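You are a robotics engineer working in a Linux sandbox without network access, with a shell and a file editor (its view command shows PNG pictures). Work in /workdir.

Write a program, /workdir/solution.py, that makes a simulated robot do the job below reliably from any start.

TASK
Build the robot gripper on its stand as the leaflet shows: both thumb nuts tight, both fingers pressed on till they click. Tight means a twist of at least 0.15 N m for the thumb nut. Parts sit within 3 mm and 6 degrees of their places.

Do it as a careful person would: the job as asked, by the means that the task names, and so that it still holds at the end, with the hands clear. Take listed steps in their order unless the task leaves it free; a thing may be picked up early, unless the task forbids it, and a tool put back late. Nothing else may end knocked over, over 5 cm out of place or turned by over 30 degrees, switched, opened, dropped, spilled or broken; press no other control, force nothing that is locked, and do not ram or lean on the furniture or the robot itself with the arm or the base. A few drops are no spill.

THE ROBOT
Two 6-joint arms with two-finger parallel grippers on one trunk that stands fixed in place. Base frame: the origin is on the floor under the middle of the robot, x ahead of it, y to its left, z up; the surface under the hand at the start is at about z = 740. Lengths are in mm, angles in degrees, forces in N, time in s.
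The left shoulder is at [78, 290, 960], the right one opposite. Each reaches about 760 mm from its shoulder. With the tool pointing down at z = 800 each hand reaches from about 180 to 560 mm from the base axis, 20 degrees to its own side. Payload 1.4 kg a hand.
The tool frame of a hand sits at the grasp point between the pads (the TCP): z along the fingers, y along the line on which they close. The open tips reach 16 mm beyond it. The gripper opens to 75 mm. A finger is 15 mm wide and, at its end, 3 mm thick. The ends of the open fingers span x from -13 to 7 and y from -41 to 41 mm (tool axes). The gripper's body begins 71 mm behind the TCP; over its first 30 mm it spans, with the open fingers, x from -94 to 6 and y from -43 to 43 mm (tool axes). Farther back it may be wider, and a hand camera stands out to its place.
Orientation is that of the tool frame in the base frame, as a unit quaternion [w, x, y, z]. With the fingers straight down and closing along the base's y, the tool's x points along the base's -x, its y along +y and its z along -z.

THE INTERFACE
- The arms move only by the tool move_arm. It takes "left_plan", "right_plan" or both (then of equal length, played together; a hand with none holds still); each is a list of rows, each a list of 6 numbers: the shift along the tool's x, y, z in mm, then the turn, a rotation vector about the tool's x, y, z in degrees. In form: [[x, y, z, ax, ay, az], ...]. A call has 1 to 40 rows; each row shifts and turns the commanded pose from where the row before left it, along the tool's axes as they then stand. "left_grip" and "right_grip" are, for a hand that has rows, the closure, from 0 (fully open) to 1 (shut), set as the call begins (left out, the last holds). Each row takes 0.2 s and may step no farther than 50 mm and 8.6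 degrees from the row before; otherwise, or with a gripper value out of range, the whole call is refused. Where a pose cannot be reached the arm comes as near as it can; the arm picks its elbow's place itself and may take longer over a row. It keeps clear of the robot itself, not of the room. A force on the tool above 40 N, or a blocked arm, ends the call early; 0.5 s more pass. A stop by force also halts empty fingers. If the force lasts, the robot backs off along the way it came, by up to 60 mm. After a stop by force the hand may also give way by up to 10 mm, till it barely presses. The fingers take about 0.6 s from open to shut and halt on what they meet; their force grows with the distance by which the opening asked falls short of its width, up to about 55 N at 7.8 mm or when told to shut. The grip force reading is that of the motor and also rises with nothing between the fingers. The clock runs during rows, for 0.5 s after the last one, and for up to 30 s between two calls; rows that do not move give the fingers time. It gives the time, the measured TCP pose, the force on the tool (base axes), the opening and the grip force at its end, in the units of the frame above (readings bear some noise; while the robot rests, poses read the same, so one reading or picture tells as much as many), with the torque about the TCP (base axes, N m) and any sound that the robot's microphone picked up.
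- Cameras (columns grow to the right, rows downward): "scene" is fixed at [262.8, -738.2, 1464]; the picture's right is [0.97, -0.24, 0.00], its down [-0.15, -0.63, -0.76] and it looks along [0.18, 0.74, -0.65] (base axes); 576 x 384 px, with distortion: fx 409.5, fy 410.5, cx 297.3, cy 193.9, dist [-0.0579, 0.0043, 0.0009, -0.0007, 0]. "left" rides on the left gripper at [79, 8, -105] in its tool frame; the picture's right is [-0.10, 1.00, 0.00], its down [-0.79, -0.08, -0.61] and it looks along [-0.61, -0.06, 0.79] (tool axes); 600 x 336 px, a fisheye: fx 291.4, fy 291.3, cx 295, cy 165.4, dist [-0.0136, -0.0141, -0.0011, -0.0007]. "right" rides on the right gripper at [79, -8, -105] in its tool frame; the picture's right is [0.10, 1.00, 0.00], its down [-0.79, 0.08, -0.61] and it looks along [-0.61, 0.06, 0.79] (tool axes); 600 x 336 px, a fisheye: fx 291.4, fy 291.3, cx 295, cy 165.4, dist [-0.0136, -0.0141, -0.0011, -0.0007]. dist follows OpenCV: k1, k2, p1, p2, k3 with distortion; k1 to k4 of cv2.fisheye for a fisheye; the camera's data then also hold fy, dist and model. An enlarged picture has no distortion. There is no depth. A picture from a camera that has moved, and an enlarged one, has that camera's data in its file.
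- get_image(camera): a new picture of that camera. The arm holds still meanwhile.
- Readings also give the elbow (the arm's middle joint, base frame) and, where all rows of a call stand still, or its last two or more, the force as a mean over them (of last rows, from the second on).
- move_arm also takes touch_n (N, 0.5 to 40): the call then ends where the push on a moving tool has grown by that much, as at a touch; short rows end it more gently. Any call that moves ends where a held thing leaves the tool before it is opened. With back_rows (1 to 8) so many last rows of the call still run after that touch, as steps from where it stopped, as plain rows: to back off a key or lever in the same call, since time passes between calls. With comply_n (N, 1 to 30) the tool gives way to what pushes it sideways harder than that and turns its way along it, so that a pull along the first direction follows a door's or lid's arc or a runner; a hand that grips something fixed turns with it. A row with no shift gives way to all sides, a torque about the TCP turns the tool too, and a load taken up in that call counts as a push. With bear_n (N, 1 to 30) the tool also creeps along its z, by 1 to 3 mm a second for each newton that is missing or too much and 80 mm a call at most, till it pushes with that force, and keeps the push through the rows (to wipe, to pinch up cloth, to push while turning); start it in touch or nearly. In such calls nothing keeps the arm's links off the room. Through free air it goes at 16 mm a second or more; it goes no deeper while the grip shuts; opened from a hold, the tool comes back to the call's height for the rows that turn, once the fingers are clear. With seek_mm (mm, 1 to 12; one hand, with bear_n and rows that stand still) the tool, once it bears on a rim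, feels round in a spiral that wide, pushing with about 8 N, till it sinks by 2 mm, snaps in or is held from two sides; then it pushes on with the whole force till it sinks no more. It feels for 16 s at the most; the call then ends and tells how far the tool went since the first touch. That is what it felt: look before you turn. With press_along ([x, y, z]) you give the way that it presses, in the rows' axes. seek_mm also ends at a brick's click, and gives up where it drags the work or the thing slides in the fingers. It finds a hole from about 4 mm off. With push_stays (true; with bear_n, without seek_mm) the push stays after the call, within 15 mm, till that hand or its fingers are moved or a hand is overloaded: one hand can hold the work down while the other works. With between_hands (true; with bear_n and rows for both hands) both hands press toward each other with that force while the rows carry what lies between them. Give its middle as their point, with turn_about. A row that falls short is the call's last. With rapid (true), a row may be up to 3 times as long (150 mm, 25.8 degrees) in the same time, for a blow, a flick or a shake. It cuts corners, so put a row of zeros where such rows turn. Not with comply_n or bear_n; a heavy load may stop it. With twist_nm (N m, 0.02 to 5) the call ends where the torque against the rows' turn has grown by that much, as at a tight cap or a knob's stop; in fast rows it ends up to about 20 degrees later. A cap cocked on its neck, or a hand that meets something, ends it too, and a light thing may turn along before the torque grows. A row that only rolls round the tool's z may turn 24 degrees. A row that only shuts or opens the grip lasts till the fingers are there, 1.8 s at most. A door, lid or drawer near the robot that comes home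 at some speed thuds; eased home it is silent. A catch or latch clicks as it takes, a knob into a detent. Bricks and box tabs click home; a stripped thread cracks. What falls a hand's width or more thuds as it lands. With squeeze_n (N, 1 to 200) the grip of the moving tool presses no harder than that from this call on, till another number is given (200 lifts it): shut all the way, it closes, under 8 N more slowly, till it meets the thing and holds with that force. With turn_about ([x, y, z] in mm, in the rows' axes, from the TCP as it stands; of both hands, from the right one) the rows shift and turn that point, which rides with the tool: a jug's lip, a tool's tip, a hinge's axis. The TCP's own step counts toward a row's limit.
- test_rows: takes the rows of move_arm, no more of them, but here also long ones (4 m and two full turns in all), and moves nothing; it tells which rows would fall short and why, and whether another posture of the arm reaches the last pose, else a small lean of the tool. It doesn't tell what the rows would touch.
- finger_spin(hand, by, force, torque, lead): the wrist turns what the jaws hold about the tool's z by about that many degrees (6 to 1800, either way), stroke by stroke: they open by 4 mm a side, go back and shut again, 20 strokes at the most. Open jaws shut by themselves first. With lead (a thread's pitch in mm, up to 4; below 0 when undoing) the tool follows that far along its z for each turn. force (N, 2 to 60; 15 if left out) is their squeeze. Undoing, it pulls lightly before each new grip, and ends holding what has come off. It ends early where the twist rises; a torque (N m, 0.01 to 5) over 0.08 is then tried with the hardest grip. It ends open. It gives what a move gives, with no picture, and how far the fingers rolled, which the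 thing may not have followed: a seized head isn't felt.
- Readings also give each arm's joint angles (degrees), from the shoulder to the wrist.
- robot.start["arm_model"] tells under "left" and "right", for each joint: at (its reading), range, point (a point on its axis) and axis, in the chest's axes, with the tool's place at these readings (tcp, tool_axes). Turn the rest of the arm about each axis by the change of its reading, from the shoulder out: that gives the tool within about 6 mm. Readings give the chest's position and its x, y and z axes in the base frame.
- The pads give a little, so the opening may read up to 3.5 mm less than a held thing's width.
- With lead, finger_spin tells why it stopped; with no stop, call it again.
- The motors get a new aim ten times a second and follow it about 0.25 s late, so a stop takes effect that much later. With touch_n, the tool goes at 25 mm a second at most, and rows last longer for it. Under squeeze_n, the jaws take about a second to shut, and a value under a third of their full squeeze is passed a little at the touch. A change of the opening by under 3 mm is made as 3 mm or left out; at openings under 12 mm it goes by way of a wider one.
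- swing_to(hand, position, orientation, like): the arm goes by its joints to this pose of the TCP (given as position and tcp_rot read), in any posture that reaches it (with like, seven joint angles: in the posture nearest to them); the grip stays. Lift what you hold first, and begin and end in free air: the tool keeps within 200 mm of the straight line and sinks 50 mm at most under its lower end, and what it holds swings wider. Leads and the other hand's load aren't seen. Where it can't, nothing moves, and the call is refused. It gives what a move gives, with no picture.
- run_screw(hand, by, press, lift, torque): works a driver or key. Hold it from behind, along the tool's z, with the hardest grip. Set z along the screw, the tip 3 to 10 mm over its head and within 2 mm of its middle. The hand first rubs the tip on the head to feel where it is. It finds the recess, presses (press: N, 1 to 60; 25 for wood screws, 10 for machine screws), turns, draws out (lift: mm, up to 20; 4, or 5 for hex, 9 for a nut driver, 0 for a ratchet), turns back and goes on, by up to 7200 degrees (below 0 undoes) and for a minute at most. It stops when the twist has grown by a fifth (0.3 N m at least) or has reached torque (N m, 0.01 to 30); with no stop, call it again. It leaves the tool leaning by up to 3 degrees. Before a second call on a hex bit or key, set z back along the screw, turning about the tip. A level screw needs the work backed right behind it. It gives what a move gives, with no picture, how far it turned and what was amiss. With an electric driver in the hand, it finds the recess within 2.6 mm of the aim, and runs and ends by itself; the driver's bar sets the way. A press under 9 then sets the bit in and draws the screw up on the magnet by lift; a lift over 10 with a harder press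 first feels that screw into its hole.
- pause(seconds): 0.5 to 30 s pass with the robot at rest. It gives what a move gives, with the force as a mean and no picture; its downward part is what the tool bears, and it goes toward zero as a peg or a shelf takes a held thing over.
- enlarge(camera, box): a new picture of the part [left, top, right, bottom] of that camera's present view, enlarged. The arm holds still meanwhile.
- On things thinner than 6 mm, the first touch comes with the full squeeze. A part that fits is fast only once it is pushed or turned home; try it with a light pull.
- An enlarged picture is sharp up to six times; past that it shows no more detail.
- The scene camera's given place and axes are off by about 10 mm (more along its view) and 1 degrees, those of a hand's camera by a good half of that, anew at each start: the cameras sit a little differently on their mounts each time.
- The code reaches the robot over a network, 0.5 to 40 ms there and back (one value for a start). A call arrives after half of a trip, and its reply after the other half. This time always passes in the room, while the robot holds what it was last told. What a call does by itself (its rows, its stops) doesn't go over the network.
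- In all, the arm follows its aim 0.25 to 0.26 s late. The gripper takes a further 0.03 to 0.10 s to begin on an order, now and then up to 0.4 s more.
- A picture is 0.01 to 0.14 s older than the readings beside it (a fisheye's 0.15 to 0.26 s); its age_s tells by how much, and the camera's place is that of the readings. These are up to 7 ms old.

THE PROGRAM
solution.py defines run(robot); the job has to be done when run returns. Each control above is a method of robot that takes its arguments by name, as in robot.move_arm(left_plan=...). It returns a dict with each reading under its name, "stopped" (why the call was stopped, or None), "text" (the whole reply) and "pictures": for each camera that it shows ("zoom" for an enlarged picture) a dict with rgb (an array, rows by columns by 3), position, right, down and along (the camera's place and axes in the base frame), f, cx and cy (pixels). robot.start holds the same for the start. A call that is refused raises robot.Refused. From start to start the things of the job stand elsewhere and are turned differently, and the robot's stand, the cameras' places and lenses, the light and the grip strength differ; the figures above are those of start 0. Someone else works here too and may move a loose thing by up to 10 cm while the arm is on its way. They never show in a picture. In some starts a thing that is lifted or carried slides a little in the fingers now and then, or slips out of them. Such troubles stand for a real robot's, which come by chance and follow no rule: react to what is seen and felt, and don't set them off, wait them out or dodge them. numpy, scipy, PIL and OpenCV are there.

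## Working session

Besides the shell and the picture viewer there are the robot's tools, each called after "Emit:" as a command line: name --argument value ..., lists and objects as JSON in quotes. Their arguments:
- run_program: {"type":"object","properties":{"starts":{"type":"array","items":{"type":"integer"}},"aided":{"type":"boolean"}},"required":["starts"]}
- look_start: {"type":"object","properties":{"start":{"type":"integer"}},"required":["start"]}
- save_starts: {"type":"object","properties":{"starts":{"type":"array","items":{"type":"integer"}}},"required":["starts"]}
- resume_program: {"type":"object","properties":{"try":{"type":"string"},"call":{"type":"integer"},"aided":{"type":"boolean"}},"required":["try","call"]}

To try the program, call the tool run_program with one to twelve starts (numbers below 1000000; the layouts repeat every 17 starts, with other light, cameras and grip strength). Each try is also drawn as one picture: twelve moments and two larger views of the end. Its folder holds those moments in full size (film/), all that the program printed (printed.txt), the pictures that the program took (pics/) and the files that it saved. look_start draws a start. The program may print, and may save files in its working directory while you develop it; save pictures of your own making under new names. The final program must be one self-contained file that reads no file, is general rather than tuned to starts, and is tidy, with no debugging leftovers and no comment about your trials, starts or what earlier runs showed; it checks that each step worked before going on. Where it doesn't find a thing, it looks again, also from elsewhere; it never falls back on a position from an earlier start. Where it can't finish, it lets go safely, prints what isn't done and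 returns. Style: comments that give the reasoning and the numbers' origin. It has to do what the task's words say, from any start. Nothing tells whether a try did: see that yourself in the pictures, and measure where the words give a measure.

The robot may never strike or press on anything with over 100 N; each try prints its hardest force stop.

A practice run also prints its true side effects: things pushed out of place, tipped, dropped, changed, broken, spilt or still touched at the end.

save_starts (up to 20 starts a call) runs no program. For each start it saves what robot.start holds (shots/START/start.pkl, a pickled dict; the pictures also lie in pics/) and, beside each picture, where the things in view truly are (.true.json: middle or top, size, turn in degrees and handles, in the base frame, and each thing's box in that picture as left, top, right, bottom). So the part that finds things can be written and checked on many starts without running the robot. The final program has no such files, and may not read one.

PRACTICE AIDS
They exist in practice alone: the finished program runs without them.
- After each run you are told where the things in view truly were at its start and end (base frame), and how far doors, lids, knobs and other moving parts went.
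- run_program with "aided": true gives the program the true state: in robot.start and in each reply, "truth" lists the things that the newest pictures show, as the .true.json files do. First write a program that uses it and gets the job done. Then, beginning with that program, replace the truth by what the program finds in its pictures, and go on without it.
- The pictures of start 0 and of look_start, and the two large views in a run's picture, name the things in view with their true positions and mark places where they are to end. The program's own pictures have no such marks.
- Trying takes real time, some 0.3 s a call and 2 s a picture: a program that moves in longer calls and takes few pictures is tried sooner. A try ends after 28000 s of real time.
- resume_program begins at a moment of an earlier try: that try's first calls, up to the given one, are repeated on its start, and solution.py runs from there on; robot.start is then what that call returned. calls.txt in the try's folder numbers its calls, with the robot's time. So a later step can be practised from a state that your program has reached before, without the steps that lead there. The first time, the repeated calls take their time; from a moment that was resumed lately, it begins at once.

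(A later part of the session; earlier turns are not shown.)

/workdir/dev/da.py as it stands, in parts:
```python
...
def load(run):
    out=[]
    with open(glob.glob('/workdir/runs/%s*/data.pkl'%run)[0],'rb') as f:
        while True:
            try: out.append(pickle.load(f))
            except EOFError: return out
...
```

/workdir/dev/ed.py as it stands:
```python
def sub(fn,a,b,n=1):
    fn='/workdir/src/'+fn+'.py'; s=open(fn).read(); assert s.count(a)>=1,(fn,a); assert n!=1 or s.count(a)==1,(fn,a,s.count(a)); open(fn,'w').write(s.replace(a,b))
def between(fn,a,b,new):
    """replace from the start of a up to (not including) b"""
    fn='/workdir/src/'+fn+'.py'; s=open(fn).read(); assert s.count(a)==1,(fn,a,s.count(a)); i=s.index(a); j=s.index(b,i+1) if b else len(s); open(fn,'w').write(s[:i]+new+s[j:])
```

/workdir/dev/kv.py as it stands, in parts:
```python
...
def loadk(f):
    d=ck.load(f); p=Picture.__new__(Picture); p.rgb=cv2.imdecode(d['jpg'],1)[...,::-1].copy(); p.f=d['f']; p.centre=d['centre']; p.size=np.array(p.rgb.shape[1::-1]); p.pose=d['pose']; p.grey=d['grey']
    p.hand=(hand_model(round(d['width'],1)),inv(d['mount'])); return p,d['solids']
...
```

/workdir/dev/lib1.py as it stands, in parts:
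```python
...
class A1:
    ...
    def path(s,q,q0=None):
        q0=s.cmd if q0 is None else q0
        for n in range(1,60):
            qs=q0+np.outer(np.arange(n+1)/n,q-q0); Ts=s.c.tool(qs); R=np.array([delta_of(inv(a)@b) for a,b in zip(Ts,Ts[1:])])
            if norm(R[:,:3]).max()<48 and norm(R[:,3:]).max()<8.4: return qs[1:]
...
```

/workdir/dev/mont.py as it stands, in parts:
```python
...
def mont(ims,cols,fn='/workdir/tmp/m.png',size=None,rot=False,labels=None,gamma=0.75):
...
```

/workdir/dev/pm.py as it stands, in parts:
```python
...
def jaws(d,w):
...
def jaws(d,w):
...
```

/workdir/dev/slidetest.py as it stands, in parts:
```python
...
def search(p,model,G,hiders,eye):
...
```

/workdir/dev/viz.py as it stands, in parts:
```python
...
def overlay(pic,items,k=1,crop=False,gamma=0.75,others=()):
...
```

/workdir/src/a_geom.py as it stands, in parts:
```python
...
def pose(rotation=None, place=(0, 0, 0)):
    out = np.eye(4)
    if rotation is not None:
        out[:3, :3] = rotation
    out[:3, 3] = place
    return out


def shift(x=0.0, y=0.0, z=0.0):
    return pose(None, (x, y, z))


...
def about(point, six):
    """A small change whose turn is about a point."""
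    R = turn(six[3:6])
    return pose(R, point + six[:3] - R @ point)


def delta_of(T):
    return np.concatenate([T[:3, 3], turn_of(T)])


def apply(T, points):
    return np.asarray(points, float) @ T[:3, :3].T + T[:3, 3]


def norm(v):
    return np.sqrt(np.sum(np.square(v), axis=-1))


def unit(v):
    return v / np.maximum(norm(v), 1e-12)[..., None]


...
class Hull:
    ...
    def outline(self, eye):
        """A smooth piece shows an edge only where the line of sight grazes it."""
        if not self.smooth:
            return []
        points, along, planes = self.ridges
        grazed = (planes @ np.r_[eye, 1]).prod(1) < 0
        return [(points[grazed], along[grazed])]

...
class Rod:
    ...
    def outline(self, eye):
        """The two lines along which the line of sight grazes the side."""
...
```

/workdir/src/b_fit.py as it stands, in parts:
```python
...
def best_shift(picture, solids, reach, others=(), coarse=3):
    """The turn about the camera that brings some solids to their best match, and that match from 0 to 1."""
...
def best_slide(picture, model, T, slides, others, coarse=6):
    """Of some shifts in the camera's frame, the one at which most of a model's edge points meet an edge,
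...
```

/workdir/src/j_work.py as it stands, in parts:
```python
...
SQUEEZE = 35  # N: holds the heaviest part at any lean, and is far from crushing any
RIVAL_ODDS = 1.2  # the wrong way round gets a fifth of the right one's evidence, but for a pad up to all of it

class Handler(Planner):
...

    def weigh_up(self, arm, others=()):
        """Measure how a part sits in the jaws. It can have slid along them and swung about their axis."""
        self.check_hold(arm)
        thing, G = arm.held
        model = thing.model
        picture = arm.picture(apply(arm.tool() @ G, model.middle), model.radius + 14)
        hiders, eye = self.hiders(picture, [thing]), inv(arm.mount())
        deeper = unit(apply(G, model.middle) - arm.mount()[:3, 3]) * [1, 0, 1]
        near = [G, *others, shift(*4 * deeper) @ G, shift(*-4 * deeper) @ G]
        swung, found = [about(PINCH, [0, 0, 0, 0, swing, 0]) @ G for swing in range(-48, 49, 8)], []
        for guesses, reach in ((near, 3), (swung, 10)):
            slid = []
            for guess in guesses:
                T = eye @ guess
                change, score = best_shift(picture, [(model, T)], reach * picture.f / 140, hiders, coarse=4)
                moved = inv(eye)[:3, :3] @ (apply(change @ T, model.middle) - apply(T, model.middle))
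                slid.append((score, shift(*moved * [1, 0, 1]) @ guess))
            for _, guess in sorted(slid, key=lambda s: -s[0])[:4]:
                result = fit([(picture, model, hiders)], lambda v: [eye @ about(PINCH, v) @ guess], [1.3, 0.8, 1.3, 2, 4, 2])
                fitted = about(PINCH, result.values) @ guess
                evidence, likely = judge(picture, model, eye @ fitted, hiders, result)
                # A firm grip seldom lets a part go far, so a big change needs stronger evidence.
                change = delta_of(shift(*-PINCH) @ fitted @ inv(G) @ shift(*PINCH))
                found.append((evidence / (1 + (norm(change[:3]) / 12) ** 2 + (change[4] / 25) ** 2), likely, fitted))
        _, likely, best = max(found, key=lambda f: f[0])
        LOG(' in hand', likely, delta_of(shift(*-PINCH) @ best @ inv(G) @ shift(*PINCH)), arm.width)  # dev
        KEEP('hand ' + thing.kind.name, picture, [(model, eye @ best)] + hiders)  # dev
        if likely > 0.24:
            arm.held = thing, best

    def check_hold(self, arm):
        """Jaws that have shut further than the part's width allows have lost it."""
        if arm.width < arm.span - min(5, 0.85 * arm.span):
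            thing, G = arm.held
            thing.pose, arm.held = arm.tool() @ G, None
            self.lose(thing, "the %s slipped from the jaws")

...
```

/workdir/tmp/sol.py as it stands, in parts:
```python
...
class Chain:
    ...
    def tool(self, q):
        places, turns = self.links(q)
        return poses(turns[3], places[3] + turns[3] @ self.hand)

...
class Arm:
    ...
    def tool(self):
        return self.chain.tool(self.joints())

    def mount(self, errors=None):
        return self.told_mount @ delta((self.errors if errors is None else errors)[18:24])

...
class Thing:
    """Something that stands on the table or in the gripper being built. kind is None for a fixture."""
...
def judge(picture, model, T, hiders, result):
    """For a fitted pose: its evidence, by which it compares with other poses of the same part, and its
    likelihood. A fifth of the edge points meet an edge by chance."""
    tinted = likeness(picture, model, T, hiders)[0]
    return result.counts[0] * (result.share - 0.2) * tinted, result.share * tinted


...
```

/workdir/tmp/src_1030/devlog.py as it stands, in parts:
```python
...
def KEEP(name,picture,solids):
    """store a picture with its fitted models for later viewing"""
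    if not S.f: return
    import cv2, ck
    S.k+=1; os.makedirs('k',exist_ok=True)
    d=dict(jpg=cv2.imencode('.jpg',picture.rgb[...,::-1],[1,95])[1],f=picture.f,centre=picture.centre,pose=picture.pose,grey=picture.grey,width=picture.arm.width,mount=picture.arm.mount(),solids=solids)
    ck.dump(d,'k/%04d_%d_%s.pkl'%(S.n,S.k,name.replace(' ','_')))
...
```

View /workdir/tmp/m.png

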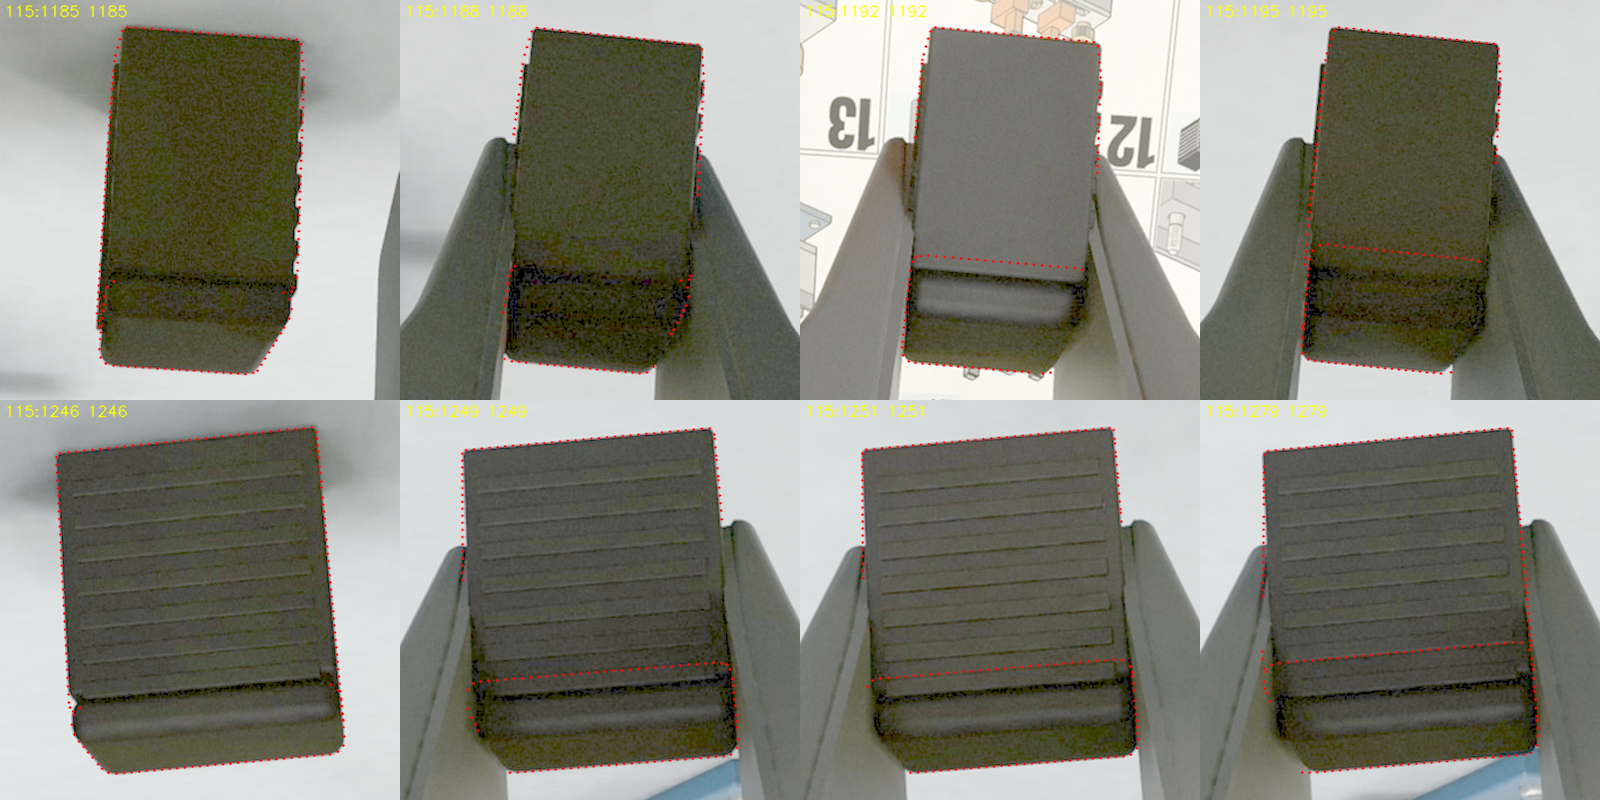

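```bash
cd /workdir/dev; cat ed.py; python - <<'E'
from ed import *
between('j_work','    def weigh_up(self, arm, others=()):','    def check_hold(self, arm):','''    def weigh_up(self, arm, others=()):
        """Measure how a part sits in the jaws. It can have slid along them and swung about their axis."""
        self.check_hold(arm)
        thing, G = arm.held
        model = thing.model
        picture = arm.picture(apply(arm.tool() @ G, model.middle), model.radius + 20)
        hiders, eye = self.hiders(picture, [thing]), inv(arm.mount())

        def fitted(guess):
            result = fit([(picture, model, hiders)], lambda v: [eye @ about(PINCH, v) @ guess], [1.3, 0.8, 1.3, 2, 2, 2])
            guess = about(PINCH, result.values) @ guess
            return (*judge(picture, model, eye @ guess, hiders, result), guess)

        near, far = [], []
        for guess in (G, *others):
            change, _ = best_shift(picture, [(model, eye @ guess)], 3 * picture.f / 140, hiders, coarse=4)
            moved = apply(inv(eye) @ change @ eye @ guess, model.middle) - apply(guess, model.middle)
            near += [fitted(guess), fitted(shift(*moved * [1, 0, 1]) @ guess)]
        for swing in range(-48, 49, 4):
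            guess = about(PINCH, [0, 0, 0, 0, swing, 0]) @ G
            slide, score = best_slide(picture, model, eye @ guess, SLIDES @ eye[:3, :3].T, hiders)
            slide = slide @ eye[:3, :3]
            far.append((score, 1 + (norm(slide) / 30) ** 2 + (swing / 40) ** 2, shift(*slide) @ guess))
        far = [(odds, *fitted(guess)) for _, odds, guess in sorted(far, key=lambda f: -f[0] / f[1])[:4]]
        # One view tells little about depth and swing, so a part has slipped only if that explains far more.
        evidence, likely, best = max(near, key=lambda f: f[0])
        slipped = [f for f in far if f[1] > 1.15 * f[0] * evidence and f[2] > 1.15 * likely]
        if slipped:
            _, _, likely, best = max(slipped, key=lambda f: f[1] / f[0])
        LOG(' in hand', likely, delta_of(shift(*-PINCH) @ best @ inv(G) @ shift(*PINCH)), arm.width, 'slipped' * bool(slipped))  # dev
        KEEP('hand ' + thing.kind.name, picture, [(model, eye @ best)] + hiders)  # dev
        if likely > 0.24:
            arm.held = thing, best

''')
sub('j_work','''RIVAL_ODDS = 1.2''','''SLIDES = np.array(list(product(np.arange(-21, 22, 1.5), [0], np.arange(-12, 25, 1.5))))  # as far as the jaws still hold
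RIVAL_ODDS = 1.2''')
E
cat > wutest3.py <<'E'
from kv import *
from j_work import *
import re,j_work,time
from types import SimpleNamespace as NS
num=lambda s:np.array([float(x) for x in re.findall(r'-?\d+\.?\d*(?:e-?\d+)?',s)])
rng=np.random.default_rng(0); out={}; t0=time.time(); cnt=0
for f in sorted(glob.glob('/workdir/runs/%s*/k/*hand*'%sys.argv[1])):
    n=int(os.path.basename(f)[:4]); lg=open(f.split('/k/')[0]+'/log.txt').read()
    v=num(re.search(r'\n *%d +[\d.]+ +in hand (.*)'%n,lg).group(1))
    if not re.search(r'\n *%d +[\d.]+ +shut'%(n-2),lg): continue
    p,s=loadk(f); model,T=s[0]; hid=s[1:]; kind=next(k for k in KINDS if k.model is model); eye=p.hand[1]
    G=inv(about(PINCH,v[1:7]))@inv(eye)@T; row=[]; ref=G
    g=-(p.pose@eye)[2,:3]; sl=rng.uniform(3,12)*g; sw=rng.uniform(-12,12)
    for G0 in (G,None):
        if G0 is None: G0=about(PINCH,[-sl[0],0,-sl[2],0,sw,0])@ref
        arm=NS(held=(Thing(kind,np.eye(4)),G0),picture=lambda *a:p,tool=lambda:np.eye(4),mount=lambda:inv(eye),width=0)
        try: Handler.weigh_up(NS(check_hold=lambda a:0,hiders=lambda *a:hid),arm); cnt+=1
        except Exception as e: print(f,e); break
        d=delta_of(shift(*-PINCH)@arm.held[1]@inv(ref)@shift(*PINCH)); row.append('%.0f/%.0f'%(norm(d[:3]),d[4])); ref=arm.held[1]
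    out.setdefault(kind.name,[]).append('%d:'%n+'>'.join(row))
for k,v in out.items(): print(k,' '.join(v))
print((time.time()-t0)/cnt)
E
(python wutest3.py 042 > ../tmp/w1.txt 2>&1 & python wutest3.py 044 > ../tmp/w2.txt 2>&1; wait); cat ../tmp/w1.txt ../tmp/w2.txt
```

```text
def sub(fn,a,b,n=1):
    fn='/workdir/src/'+fn+'.py'; s=open(fn).read(); assert s.count(a)>=1,(fn,a); assert n!=1 or s.count(a)==1,(fn,a,s.count(a)); open(fn,'w').write(s.replace(a,b))
def between(fn,a,b,new):
    """replace from the start of a up to (not including) b"""
    fn='/workdir/src/'+fn+'.py'; s=open(fn).read(); assert s.count(a)==1,(fn,a,s.count(a)); i=s.index(a); j=s.index(b,i+1) if b else len(s); open(fn,'w').write(s[:i]+new+s[j:])
motor 81:0/-1>6/-1 92:2/3>0/0 87:1/-2>0/-0 107:1/-1>5/-1
capacitor 111:1/2>0/-0 151:1/0>0/0 166:1/1>0/0 127:2/1>0/0 144:3/1>0/0
driver board 150:1/-4>0/0 206:0/1>0/0 173:2/-3>0/0 183:1/-3>1/-0
shell 190:0/0>0/-0 263:1/-1>0/-0 214:0/0>1/-1 220:0/-0>0/-0
deck 219:1/0>0/0 233:0/-0>0/-0 294:1/-0>0/-0 246:0/0>0/0 257:0/-0>0/-0
pinion 268:0/-0>0/-0 333:1/-0>0/0 279:0/-0>0/-0 289:1/-0>0/-0
rack 299:1/-0>1/-1 341:1/0>0/-0 369:0/1>6/-11 387:1/2>34/41 432:1/-1>11/16 455:0/-0>0/0 497:1/1>0/0 538:1/0>2/-0 311:0/0>0/-0 343:0/-0>0/0 358:1/-0>0/-0 320:1/0>0/-0 372:1/1>0/-1 386:0/0>0/0
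cover 373:1/-0>0/0 579:0/-0>0/0 400:18/11>27/-5 433:1/-0>0/-0
thumb nut 413:1/1>0/-0 498:1/0>1/1 618:0/-0>3/5 730:1/0>2/2 468:0/0>0/-0 574:1/-0>1/2
finger 581:1/-0>0/-0 621:0/-1>1/3 638:1/-0>2/-0 653:0/0>0/-0 820:1/-0>0/-0 834:1/-0>0/-0 850:1/-0>0/0 891:2/-2>4/8 906:0/-0>0/-0 676:0/-0>0/0 691:1/1>0/0 730:1/0>1/-1
finger pad 690:1/-1>2/5 704:1/1>0/0 727:6/-3>0/0 783:2/-1>1/3 948:1/0>1/-3 1007:2/0>3/0 1056:8/-2>1/2 1080:2/-7>3/9 768:1/0>1/10 800:1/0>10/7 814:2/-3>0/-0
mast 816:1/1>1/-0 849:0/3>2/-4
camera 849:0/-0>0/-0 889:1/-0>0/0
0.4681314353819017
motor 79:1/-1>0/-0 86:1/-2>0/-0 176:3/-2>0/-0 198:1/-1>0/-0 100:1/-2>0/-0
capacitor 213:0/1>0/-0 121:4/1>0/0 211:3/1>1/0 239:0/0>0/-0 143:0/1>0/0 159:3/1>0/0
driver board 266:1/-3>0/-0 160:1/0>2/-0 323:1/-3>0/-0 272:0/1>5/-1 192:1/-3>1/7
shell 336:0/-0>0/-0 201:0/-1>3/-2 367:0/-0>0/-0 310:1/0>0/-0 241:0/0>0/-0
deck 378:1/0>0/-0 239:0/-0>0/0 396:0/-0>0/-0 580:0/0>0/-0 270:1/-0>0/-0
pinion 433:0/-0>0/-0 450:3/0>0/0 625:1/-0>0/-0 310:0/-0>0/-0
rack 507:1/0>2/-3 540:1/0>0/-1 483:1/0>11/23 531:0/-0>0/0 549:1/0>0/0 660:0/-0>0/-0 676:0/0>0/-0 714:0/1>0/0 352:0/-0>0/0 369:1/0>0/-0 404:1/-0>0/0
cover 595:0/0>11/1 600:0/-0>0/0 753:0/-0>0/0 772:0/-0>0/0 449:1/-1>1/-0
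finger pad 613:0/-1>1/-2 627:1/-1>0/-0 641:1/-2>0/-0 657:2/-3>0/-0 671:1/-1>0/0 687:1/-1>0/0 701:1/-1>0/-1 715:1/-1>0/5 729:1/-1>0/-1 743:2/-1>3/-4 757:2/-1>0/-1 771:2/-1>1/-8 788:1/-1>0/-0 804:4/-2>1/9 818:1/-2>0/-0 832:1/-1>1/9 846:0/-1>0/-2 862:0/-2>1/-2 876:1/-1>0/-0 894:1/-1>0/-0 908:1/-1>1/0 926:1/-1>0/1 953:3/-8>1/0 1188:4/-4>1/-1 1211:5/-4>0/-1 1233:1/-1>2/3 1249:1/-1>0/-0 1263:1/-1>2/-16 1279:2/-17>0/-0 1293:2/-4>1/-0 1413:1/-0>2/-4 1436:1/-0>0/0
thumb nut 162:2/5>0/1 643:1/0>1/1 734:1/-0>0/0 821:1/0>0/-0 936:1/1>0/0 484:1/1>0/0 604:1/-0>0/1
finger 820:4/-0>0/-0 837:1/-0>0/-0 876:1/-6>0/0 892:1/-1>0/-0 909:0/-0>0/0 182:1/1>1/-2 1048:0/1>1/-0 1067:1/-3>0/-0 1123:0/-0>0/1 1137:0/-0>0/0 1151:0/0>0/-0 80:1/0>1/0 827:0/-0>0/0
0.4311537292538857
```

```bash
cd /workdir/dev; cat > wuview.py <<'E'
from kv import *
from j_work import *
import re,j_work,time,devlog
from types import SimpleNamespace as NS
num=lambda s:np.array([float(x) for x in re.findall(r'-?\d+\.?\d*(?:e-?\d+)?',s)])
ims=[];labs=[]
for a in sys.argv[1:]:
    r,n=a.split(':'); n=int(n); f=sorted(glob.glob(sorted(glob.glob('/workdir/runs/*%s'%r))[0]+'/k/%04d_*hand*'%n))[0]
    lg=open(f.split('/k/')[0]+'/log.txt').read()
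    v=num(re.search(r'\n *%d +[\d.]+ +in hand (.*)'%n,lg).group(1))
    p,s=loadk(f); model,T=s[0]; hid=s[1:]; kind=next(k for k in KINDS if k.model is model); eye=p.hand[1]
    G=inv(about(PINCH,v[1:7]))@inv(eye)@T
    arm=NS(held=(Thing(kind,np.eye(4)),G),picture=lambda *a:p,tool=lambda:np.eye(4),mount=lambda:inv(eye),width=0)
    J=j_work.judge; seen=[]
    def judge2(picture,model,T,hiders,result):
        o=J(picture,model,T,hiders,result); d=delta_of(shift(*-PINCH)@inv(eye)@T@inv(G)@shift(*PINCH)); seen.append('%.0f/%.2f/%d(%.0f,%.0f,%.0f)'%(*o,result.counts[0],d[0],d[2],d[4])); return o
    j_work.judge=judge2
    Handler.weigh_up(NS(check_hold=lambda a:0,hiders=lambda *a:hid),arm); j_work.judge=J
    print(a,*seen)
    ims+=[overlay(p,[(model,eye@X)],crop=320,gamma=.45,others=hid) for X in (G,arm.held[1])]; labs+=[a,'new']
mont(ims,4,labels=labs)
E
python wuview.py 042_start103:727 042_start106:1056 044_start115:1188 044_start115:1279 044_start113:953 044_start102:804; cd ..
```

```text
042_start103:727 51/0.53/156(-1,0,1) 50/0.52/158(-1,0,1) 54/0.59/140(-2,2,-0) 62/0.66/135(-3,5,-3) 52/0.54/154(0,-2,2) 57/0.67/121(-5,8,-5)
042_start106:1056 4/0.20/173(-1,-1,1) 15/0.27/180(-1,-1,0) 42/0.59/108(-7,5,-4) 51/0.62/122(-7,5,-2) 44/0.60/112(-7,5,-8) 51/0.62/120(-6,5,-11)
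044_start115:1188 37/0.52/113(-1,0,0) 36/0.52/113(-1,-0,0) 45/0.59/116(-2,3,-3) 53/0.64/118(-2,3,-4) 36/0.50/117(0,-2,2) 16/0.33/118(-0,5,23)
044_start115:1279 65/0.72/126(-0,-0,-1) 70/0.66/151(-0,-0,-1) 65/0.56/181(-1,2,-9) 62/0.70/124(-1,1,-5) 65/0.72/126(-0,-0,-1) 112/0.83/178(-1,2,-17)
044_start113:953 50/0.45/187(-1,0,2) 49/0.45/186(-1,-0,1) 47/0.44/185(-0,-1,1) 62/0.57/167(2,-2,-8) 39/0.43/164(-2,2,4) 51/0.54/151(-1,2,-5)
044_start102:804 14/0.26/171(-0,1,0) 76/0.67/162(-3,-1,-2) 75/0.69/152(-4,-1,-2) 77/0.65/168(-3,-1,-3) 52/0.56/146(-5,-0,4) 76/0.66/166(-3,-2,-3)
```

View /workdir/tmp/m.png

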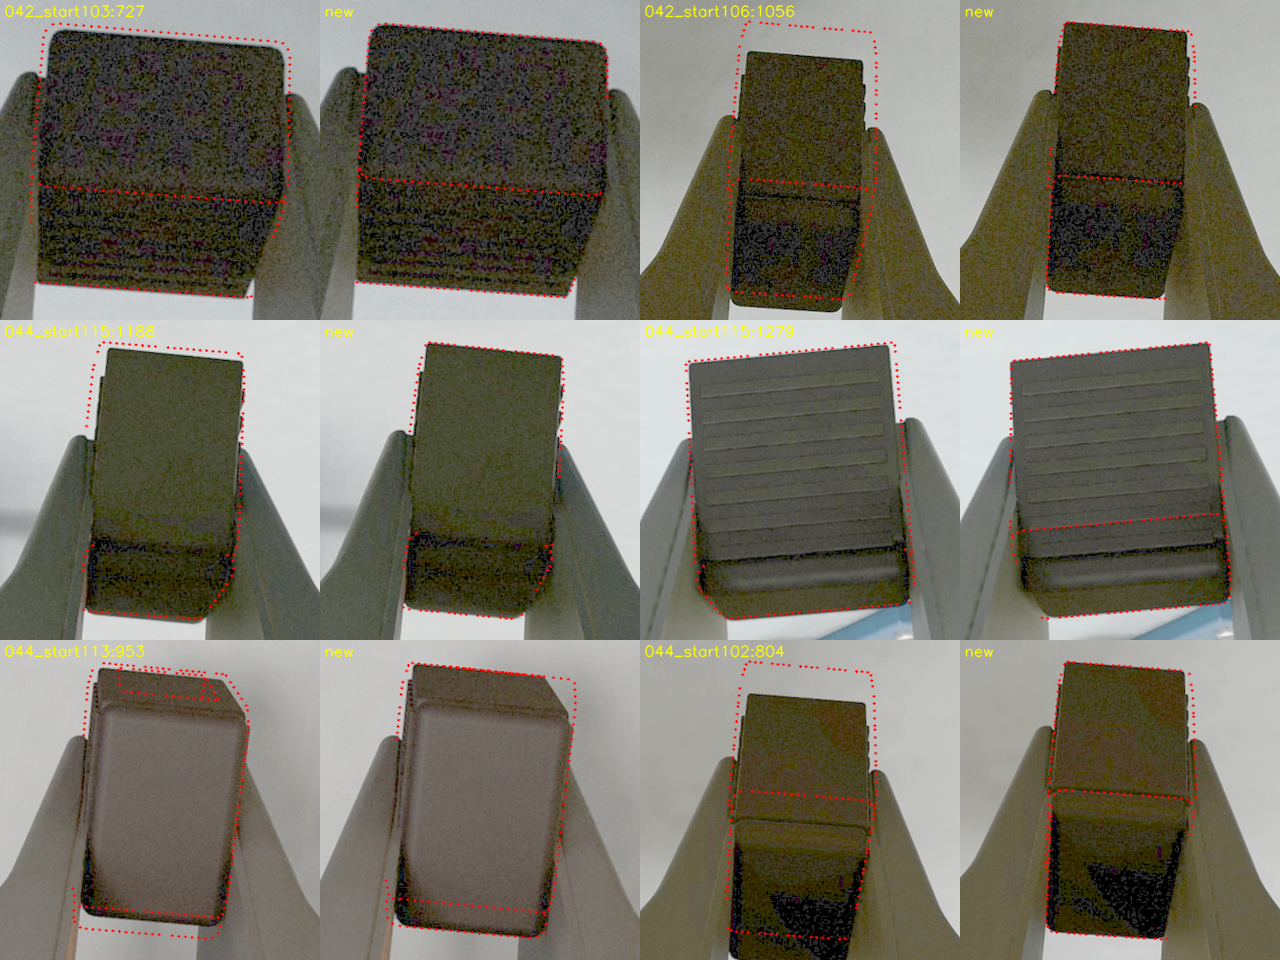

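```bash
cd /workdir; python - <<'E'
import json,glob
seen={}
for f in glob.glob('shots/*/pics/*.true.json'):
    d=json.load(open(f))
    for t in (d if isinstance(d,list) else d.get('things',[])):
        seen.setdefault(t.get('name'),t)
for k,v in seen.items(): print(k,{a:b for a,b in v.items() if a not in('name','box')})
E
grep -n "def dimfit" -A32 dev/*.py | cut -d- -f3- | head -45
```

```text
gear motor {'centre': [369.0, -59.0, 769.0], 'size': [30.0, 30.0, 58.0], 'yaw': 110.0, 'tilt': 0, 'foot_top_z': [740.0, 798.0]}
driver board {'centre': [584.0, 126.0, 764.0], 'size': [8.0, 34.0, 36.0], 'yaw': -92.0, 'tilt': 2, 'foot_top_z': [746.0, 782.0]}
capacitor {'centre': [434.0, 42.0, 755.0], 'size': [16.0, 16.0, 30.0], 'yaw': 116.0, 'tilt': 0, 'foot_top_z': [740.0, 770.0]}
gripper shell {'centre': [603.0, 268.0, 763.0], 'size': [144.0, 56.0, 46.0], 'yaw': 163.0, 'tilt': 0, 'foot_top_z': [740.0, 786.0]}
guide deck {'centre': [407.0, 335.0, 748.0], 'size': [144.0, 56.0, 17.0], 'yaw': -100.0, 'tilt': 0, 'foot_top_z': [740.0, 757.0]}
brass pinion {'centre': [323.0, -3.0, 750.0], 'size': [22.0, 22.0, 20.0], 'yaw': -84.0, 'tilt': 0, 'foot_top_z': [740.0, 760.0]}
slotted cover {'centre': [574.0, -423.0, 761.0], 'size': [144.0, 56.0, 6.0], 'yaw': -86.0, 'tilt': 0, 'foot_top_z': [758.0, 764.0]}
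toothed rack {'centre': [276.0, 412.0, 757.0], 'size': [82.0, 12.0, 34.0], 'yaw': 167.0, 'tilt': 0, 'foot_top_z': [740.0, 774.0]}
finger pad {'centre': [358.0, -349.0, 753.0], 'size': [16.0, 23.0, 26.0], 'yaw': 140.0, 'tilt': 0, 'foot_top_z': [740.0, 766.0]}
camera mast {'centre': [582.0, 75.0, 776.0], 'size': [14.0, 14.0, 60.0], 'yaw': -92.0, 'tilt': 0, 'foot_top_z': [746.0, 806.0]}
wrist camera {'centre': [336.0, 154.0, 752.0], 'size': [42.0, 24.0, 24.0], 'yaw': 19.0, 'tilt': 0, 'foot_top_z': [740.0, 764.0]}
thumb nut {'centre': [542.0, -313.0, 749.0], 'size': [22.0, 22.0, 18.0], 'yaw': 29.0, 'tilt': 0, 'foot_top_z': [740.0, 758.0]}
gripper finger {'centre': [304.0, -142.0, 748.0], 'size': [18.0, 36.0, 66.0], 'yaw': -125.0, 'tilt': 96, 'foot_top_z': [735.0, 760.0]}
dev/viz.py:20:def dimfit(build,dims,free,pics,Ts,iters=4,reach=(6,4,3,3),sig=1.0,args=None,keep=None,group=None):
    """joint fit of model dimensions and one pose per picture"""
    dims=dict(dims); Ts=list(Ts); group=group or list(range(len(pics)))
    for it in range(iters):
        rch=reach[min(it,len(reach)-1)]; cache={}
        A=[];O=[];B=[]
        for i,(p,T) in enumerate(zip(pics,Ts)):
            key=args[i] if args else ()
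            if key not in cache: cache[key]=build(dims,*key),[build({**dims,f:dims[f]+0.03},*key) for f in free]
            m,ms=cache[key]
            P,N=visible_edges(p,m,T,(),3.0)
            if keep is not None: kk=keep(P); P,N=P[kk],N[kk]
            px=p.pixels(apply(T,P)); eye=inv(T)[:3,3]
            J=np.zeros((len(P),len(free)+6*len(pics)))
            for k in range(6):
                J[:,len(free)+6*group[i]+k]=((p.pixels(apply(T@delta(1e-3*np.eye(6)[k]),P))-px)*N).sum(1)/1e-3
            from scipy.spatial import cKDTree
            for k,m2 in enumerate(ms):
                P2,A2=m2.lines(eye); d,j=cKDTree(P2).query(P); dv=P2[j]-P; dv-=A2[j]*(dv*A2[j]).sum(1)[:,None]
                dv[norm(dv)>0.08]=0
                J[:,k]=((p.pixels(apply(T,P+dv))-px)*N).sum(1)/0.03
            o,b=edge_marks(p,px,N,rch); A.append(J);O.append(o);B.append(b)
        A=np.vstack(A);O=np.vstack(O);B=np.vstack(B); x=np.zeros(A.shape[1])
        pr=np.diag(np.r_[np.full(len(free),sig**-2),np.tile([.01]*3+[.1]*3,len(pics))])
        for w in np.repeat(np.geomspace(rch/2,0.8,4),3):
            W=B*np.exp(-.5*((O-(A@x)[:,None])/w)**2); t=W.sum(1); aim=(W*O).sum(1)/np.maximum(t,1e-9); tr=.1*t/(t+.15)/w**2
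            H=A.T@(A*tr[:,None])+pr; x=np.linalg.solve(H,A.T@(tr*aim))
        for k,f in enumerate(free): dims[f]+=x[k]
        Ts=[T@delta(x[len(free)+6*group[i]:][:6]) for i,T in enumerate(Ts)]
    sd=np.sqrt(np.diag(np.linalg.inv(H)))
    print(' '.join(f'{f}={dims[f]:.2f}({sd[k]:.2f})' for k,f in enumerate(free)))
    return dims,Ts
```

```bash
cd /workdir/dev; cat > paddepth.py <<'E'
from kv import *
from j_work import *
import re
def scan(p,model,T,hid):
    out=[]
    m=apply(T,model.middle)
    for d in range(-6,9,2):
        T0=shift(*unit(m)*d)@T
        ch,_=best_shift(p,[(model,T0)],20,hid,coarse=3); T0=ch@T0
        r=fit([(p,model,hid)],lambda v:[about(apply(T0,model.middle),v)@T0],[1,1,1.5,.7,.7,1],(10,6,3))
        T1=about(apply(T0,model.middle),r.values)@T0
        out.append((r.share,norm(apply(T1,model.middle))-norm(m)))
    return '%.1f: '%norm(m)+' '.join('%.1f/%.2f'%(d,s) for s,d in out)
for r,n in [(115,1188),(115,1211),(115,1249),(115,1293),(102,627),(102,657),(103,727),(110,768),(106,948)]:
    d=sorted(glob.glob('/workdir/runs/04*start%d'%r))[0]
    f=glob.glob(d+'/k/%04d_*hand*'%n)[0]; lg=open(d+'/log.txt').read()
    v=np.array([float(x) for x in re.findall(r'-?\d+\.?\d*',re.search(r'\n *%d +[\d.]+ +in hand (.*)'%n,lg).group(1))])
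    p,s=loadk(f); model,T=s[0]; eye=p.hand[1]; G=inv(about(PINCH,v[1:7]))@inv(eye)@T
    p0,s0=loadk(glob.glob(d+'/k/%04d_*locate*'%(n-3))[0])
    print(r,n,'locate',scan(p0,PAD.model,s0[0][1],s0[1:])); print('         hand  ',scan(p,PAD.model,eye@G,s[1:]))
E
python paddepth.py
```

```text
115 1188 locate 138.0: -3.9/0.48 -0.1/0.78 0.1/0.79 0.2/0.79 0.4/0.79 0.6/0.79 3.7/0.65 4.1/0.66
         hand   137.4: -5.8/0.35 -0.2/0.51 0.2/0.53 0.8/0.61 1.1/0.62 1.6/0.62 5.7/0.63 7.5/0.62
115 1211 locate 135.0: -4.0/0.38 -1.2/0.41 -0.4/0.52 0.1/0.53 0.8/0.53 1.6/0.50 5.6/0.39 6.0/0.38
         hand   134.7: -6.0/0.37 -4.5/0.38 -1.6/0.40 1.9/0.58 2.5/0.56 3.1/0.55 6.4/0.60 7.7/0.61
115 1249 locate 141.9: -0.2/0.96 -0.1/0.96 -0.1/0.97 0.0/0.96 0.1/0.96 0.2/0.97 0.3/0.97 7.9/0.53
         hand   141.8: -6.3/0.48 -0.3/0.73 -0.1/0.75 0.4/0.71 0.6/0.77 0.7/0.79 0.7/0.78 6.5/0.68
115 1293 locate 142.1: -3.0/0.55 -0.2/0.75 -0.1/0.76 0.0/0.76 0.1/0.77 0.8/0.68 6.4/0.53 7.5/0.52
         hand   141.8: -5.7/0.40 0.0/0.54 0.2/0.58 0.4/0.52 0.5/0.54 0.7/0.57 7.3/0.70 8.6/0.69
102 627 locate 137.9: -2.0/0.64 -0.2/0.89 -0.1/0.88 -0.1/0.87 0.0/0.88 0.1/0.88 2.4/0.69 7.1/0.58
         hand   137.3: -6.3/0.43 -4.1/0.44 0.2/0.57 0.3/0.58 0.5/0.58 5.8/0.66 6.6/0.67 7.4/0.67
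102 657 locate 137.6: -2.5/0.64 -0.2/0.88 -0.1/0.89 -0.0/0.88 -0.0/0.89 0.1/0.89 3.7/0.65 7.1/0.61
         hand   138.1: -5.5/0.44 -3.2/0.49 1.5/0.56 1.6/0.57 1.7/0.58 1.8/0.58 7.6/0.67 8.0/0.69
103 727 locate 142.8: -3.4/0.50 0.3/0.71 0.4/0.71 0.5/0.71 0.6/0.71 0.7/0.71 0.8/0.70 8.4/0.41
         hand   142.6: -6.6/0.36 -0.2/0.58 -0.1/0.54 1.3/0.53 2.1/0.54 2.7/0.63 3.4/0.60 6.9/0.51
110 768 locate 136.3: -5.0/0.41 -0.3/0.83 -0.3/0.83 -0.2/0.83 -0.2/0.83 -0.2/0.83 5.6/0.41 8.1/0.43
         hand   136.4: -7.1/0.36 0.1/0.56 0.2/0.55 0.3/0.56 0.4/0.57 0.5/0.57 5.8/0.50 6.1/0.53
106 948 locate 134.8: -6.3/0.45 -0.2/0.87 -0.2/0.87 -0.1/0.87 -0.1/0.88 -0.0/0.87 0.0/0.87 8.1/0.46
         hand   134.8: -6.0/0.40 -0.3/0.63 -0.1/0.61 0.1/0.62 0.2/0.64 0.3/0.63 5.4/0.59 6.0/0.62
```

```bash
cd /workdir/dev; python - <<'E'
from ed import *
sub('j_work','f[2] > 1.15 * likely','f[2] > 1.35 * likely')
E
cat > wutest4.py <<'E'
from kv import *
from j_work import *
import re,j_work,time
from types import SimpleNamespace as NS
rng=np.random.default_rng(1); ims=[];labs=[]; bad=tot=0
for f in sorted(glob.glob('/workdir/runs/04[24]*/k/*hand_%s*'%sys.argv[1]))[::int(sys.argv[2])]:
    p,s=loadk(f); model,T=s[0]; hid=s[1:]; kind=next(k for k in KINDS if k.model is model); eye=p.hand[1]; ref=inv(eye)@T
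    g=-(p.pose@eye)[2,:3]; sl=rng.uniform(3,12)*g; sw=rng.uniform(-12,12)
    G=about(PINCH,[-sl[0],0,-sl[2],0,sw,0])@ref
    arm=NS(held=(Thing(kind,np.eye(4)),G),picture=lambda *a:p,tool=lambda:np.eye(4),mount=lambda:inv(eye),width=0)
    J=j_work.judge; seen=[]
    def judge2(picture,model,T,hiders,result):
        o=J(picture,model,T,hiders,result); d=delta_of(shift(*-PINCH)@inv(eye)@T@inv(ref)@shift(*PINCH)); seen.append('%.0f/%.2f/%d(%.0f,%.0f,%.0f)'%(*o,result.counts[0],d[0],d[2],d[4])); return o
    j_work.judge=judge2
    Handler.weigh_up(NS(check_hold=lambda a:0,hiders=lambda *a:hid),arm); j_work.judge=J
    d=delta_of(shift(*-PINCH)@arm.held[1]@inv(ref)@shift(*PINCH)); tot+=1
    if norm(d[:3])>4 or abs(d[4])>7:
        bad+=1; print(f[18:38],sl.round(),round(sw),*seen)
        ims+=[overlay(p,[(model,eye@X)],crop=320,gamma=.7,others=hid) for X in (ref,arm.held[1])]; labs+=[f[18:38],'new']
print(bad,tot)
if ims: mont(ims[:8],4,labels=labs)
E
python wutest4.py rack 1
```

```text
start103/k/0303_87_h [-0. -0.  4.] 11 68/0.36/354(1,-4,9) 66/0.35/356(1,-4,10) 106/0.48/349(0,-0,0) 111/0.48/356(0,-0,-0) 80/0.40/349(-0,0,14) 88/0.43/348(-1,3,5)
start106/k/0369_113_ [1. 0. 8.] -11 10/0.22/272(-1,-8,-11) 10/0.22/272(-1,-8,-11) 49/0.37/285(-3,1,-23) 40/0.33/307(-1,-1,-32) 24/0.29/262(-5,5,-26) 21/0.31/190(-6,8,-6)
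start106/k/0371_114_ [ 8. -0.  6.] 1 20/0.27/153(-9,-7,-1) 22/0.28/156(-9,-7,-1) 42/0.40/203(-7,7,-9) 34/0.32/253(-4,3,-16) 45/0.34/280(-1,-1,-22) 35/0.32/249(-5,4,-22)
start106/k/0387_119_ [ 1. -0.  6.] 7 8/0.22/316(-1,-7,6) 21/0.26/349(3,-2,6) 233/0.64/524(-25,20,42) 34/0.45/135(-25,16,45) 115/0.40/567(-22,13,51) 41/0.32/333(-3,2,-10)
start106/k/0391_120_ [1. 0. 6.] -1 33/0.27/319(-2,-6,0) 39/0.30/311(-4,-7,-3) 23/0.36/118(-22,11,46) 57/0.39/288(-9,-1,-4) 57/0.39/286(-9,-2,-8) 46/0.35/269(-9,-0,-2)
start106/k/0432_135_ [ 2. -0.  4.] -2 32/0.31/273(-3,-3,-2) 48/0.36/275(-5,-6,-2) 38/0.32/271(-5,-5,-5) 32/0.28/269(-4,-6,-10) 39/0.31/280(-0,-7,-15) 41/0.34/280(0,-2,2)
start107/k/0315_97_h [ 0. -0.  9.] 10 86/0.42/356(0,-5,9) 57/0.35/322(-2,-10,9) 133/0.56/349(-0,0,0) 132/0.56/347(-0,0,0) 94/0.47/327(-2,4,5) 65/0.38/316(-2,2,12)
start107/k/0346_110_ [-1. -0.  7.] -11 122/0.57/321(0,-6,-13) 141/0.61/336(3,-6,-9) 155/0.66/334(-1,1,1) 164/0.67/342(-0,0,-0) 146/0.63/333(2,-4,-7) 138/0.60/335(3,-5,-8)
start110/k/0324_90_h [3. 0. 7.] 6 142/0.45/541(-3,-7,4) 136/0.45/528(-3,-8,5) 189/0.52/590(-1,3,8) 198/0.55/567(-1,1,4) 183/0.49/620(0,2,13) 223/0.60/549(-0,0,-0)
start115/k/0676_147_ [-2. -0.  9.] -6 115/0.52/349(2,-8,-10) 122/0.57/325(4,-6,-8) 190/0.70/374(-0,0,0) 149/0.60/368(3,-4,-7) 200/0.72/380(-0,0,0) 129/0.58/329(-1,-1,-11)
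start115/k/0680_148_ [-2. -0. 10.] -7 96/0.47/345(2,-9,-9) 151/0.60/369(5,-6,-8) 184/0.68/379(0,-0,-0) 162/0.64/358(-0,0,0) 154/0.62/360(3,-4,-6) 132/0.55/372(5,-5,-9)
start117/k/0369_103_ [3. 0. 6.] -12 120/0.44/485(-3,-5,-13) 155/0.50/514(1,-4,-11) 257/0.62/607(-0,0,-0) 254/0.60/633(1,-0,2) 247/0.61/597(-0,0,-0) 171/0.50/564(-1,1,-6)
start117/k/0408_118_ [-1. -0.  6.] 5 123/0.48/414(1,-3,3) 137/0.49/452(4,-4,9) 173/0.63/382(0,0,-0) 179/0.64/386(-1,1,1) 178/0.65/383(-1,2,1) 132/0.46/475(3,-1,13)
13 50
```

View /workdir/tmp/m.png

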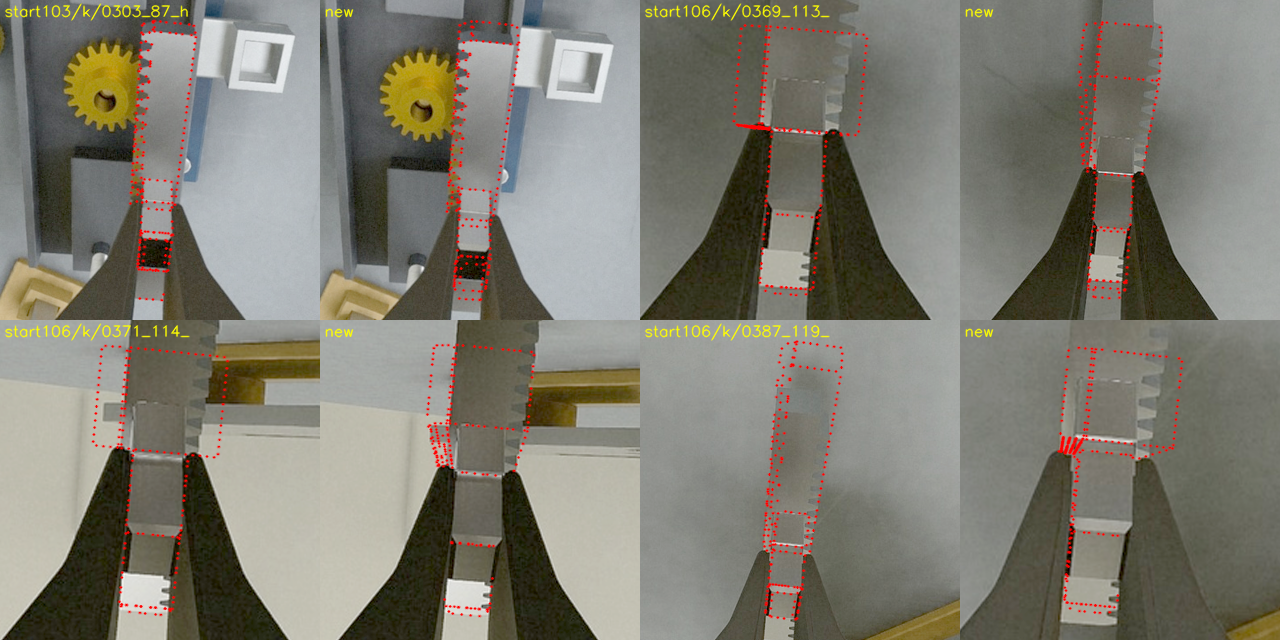

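```bash
cd /workdir/dev; python - <<'E'
from ed import *
sub('j_work','''        # One view tells little about depth and swing, so a part has slipped only if that explains far more.
        evidence, likely, best = max(near, key=lambda f: f[0])
        slipped = [f for f in far if f[1] > 1.15 * f[0] * evidence and f[2] > 1.35 * likely]
''','''        # One view tells little about depth and swing, least of all of a pad, which shows only its outline.
        # So a part counts as slipped only if that explains the picture clearly better.
        evidence, likely, best = max(near, key=lambda f: f[0])
        slipped = [f for f in far if f[1] > f[0] * evidence and f[2] > likely * (1.35 if thing.kind is PAD else 1.1)]
''')
E
for k in "rack 1" "finger. 1" "motor 1" "cap 1" "driver 1" "thumb 1" "cover 1"; do echo $k; python wutest4.py $k | cut -c1-200 | tail -5; done; python wutest3.py 044 | cut -c1-400
```

```text
rack 1
start106/k/0387_119_ [ 1. -0.  6.] 7 8/0.22/316(-1,-7,6) 21/0.26/349(3,-2,6) 233/0.64/524(-25,20,42) 34/0.45/135(-25,16,45) 115/0.40/567(-22,13,51) 41/0.32/333(-3,2,-10)
start106/k/0391_120_ [1. 0. 6.] -1 33/0.27/319(-2,-6,0) 39/0.30/311(-4,-7,-3) 23/0.36/118(-22,11,46) 57/0.39/288(-9,-1,-4) 57/0.39/286(-9,-2,-8) 46/0.35/269(-9,-0,-2)
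start106/k/0432_135_ [ 2. -0.  4.] -2 32/0.31/273(-3,-3,-2) 48/0.36/275(-5,-6,-2) 38/0.32/271(-5,-5,-5) 32/0.28/269(-4,-6,-10) 39/0.31/280(-0,-7,-15) 41/0.34/280(0,-2,2)
start107/k/0346_110_ [-1. -0.  7.] -11 122/0.57/321(0,-6,-13) 141/0.61/336(3,-6,-9) 155/0.66/334(-1,1,1) 164/0.67/342(-0,0,-0) 146/0.63/333(2,-4,-7) 138/0.60/335(3,-5,-8)
6 50
finger. 1
start106/k/0891_274_ [-3.  0.  4.] 11 75/0.44/290(2,-4,11) 75/0.44/290(2,-4,11) 166/0.83/264(-2,3,8) 154/0.72/293(0,-0,0) 151/0.71/298(0,-0,-0) 168/0.69/339(-1,-0,9)
1 50
motor 1
start107/k/0087_5_ha [ 4. -0.  7.] -11 -15/0.11/365(-5,-7,-11) 21/0.24/377(-0,-3,-10) 103/0.48/353(0,-0,-0) 100/0.45/383(2,-5,-3) 90/0.42/391(3,-6,-3) 53/0.31/404(5,-6,-11)
1 18
cap 1
0 22
driver 1
0 18
thumb 1
0 27
cover 1
start107/k/0400_130_ [6. 0. 5.] -11 4/0.17/237(-6,-4,-11) 4/0.17/239(-6,-4,-11) 32/0.40/164(-15,-1,11) 13/0.20/271(4,1,-44) -0/0.00/0(6,-5,-47) 22/0.33/174(-16,3,5)
1 17
motor 79:1/-1>0/-0 86:1/-2>0/-0 176:3/-2>0/-0 198:1/-1>0/-0 100:1/-2>0/-0
capacitor 213:0/1>0/-0 121:4/1>0/0 211:3/1>1/0 239:0/0>0/-0 143:0/1>0/0 159:3/1>0/0
driver board 266:1/-3>0/-0 160:1/0>2/-0 323:1/-3>0/-0 272:0/1>5/-1 192:1/-3>1/7
shell 336:0/-0>0/-0 201:0/-1>3/-2 367:0/-0>0/-0 310:1/0>0/-0 241:0/0>0/-0
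deck 378:1/0>0/-0 239:0/-0>0/0 396:0/-0>0/-0 580:0/0>0/-0 270:1/-0>0/-0
pinion 433:0/-0>0/-0 450:3/0>0/0 625:1/-0>0/-0 310:0/-0>0/-0
rack 507:1/0>2/-3 540:1/0>0/-1 483:1/0>11/23 531:0/-0>0/0 549:1/0>0/0 660:0/-0>0/-0 676:0/0>0/-0 714:0/1>0/0 352:0/-0>0/0 369:1/0>0/-0 404:1/-0>0/0
cover 595:0/0>11/1 600:0/-0>0/0 753:0/-0>0/0 772:0/-0>0/0 449:1/-1>1/-0
finger pad 613:0/-1>1/-2 627:1/-1>0/-0 641:1/-2>0/-0 657:2/-3>0/-0 671:1/-1>0/0 687:1/-1>0/0 701:1/-1>0/-1 715:1/-1>0/5 729:1/-1>0/-1 743:2/-1>3/-4 757:2/-1>0/-1 771:2/-1>1/-8 788:1/-1>0/-0 804:4/-2>1/9 818:1/-2>0/-0 832:1/-1>1/9 846:0/-1>0/-2 862:0/-2>1/-2 876:1/-1>0/-0 894:1/-1>0/-0 908:1/-1>1/0 926:1/-1>0/1 953:1/2>2/-1 1188:1/0>4/-5 1211:2/0>2/-2 1233:1/-1>2/3 1249:1/-1>0/-0 1263:1/-1>2/-16 12
thumb nut 162:2/5>0/1 643:1/0>1/1 734:1/-0>0/0 821:1/0>0/-0 936:1/1>0/0 484:1/1>0/0 604:1/-0>0/1
finger 820:4/-0>0/-0 837:1/-0>0/-0 876:1/-6>0/0 892:1/-1>0/-0 909:0/-0>0/0 182:1/1>1/-2 1048:0/1>1/-0 1067:1/-3>0/-0 1123:0/-0>0/1 1137:0/-0>0/0 1151:0/0>0/-0 80:1/0>1/0 827:0/-0>0/0
0.3924429538298626
```

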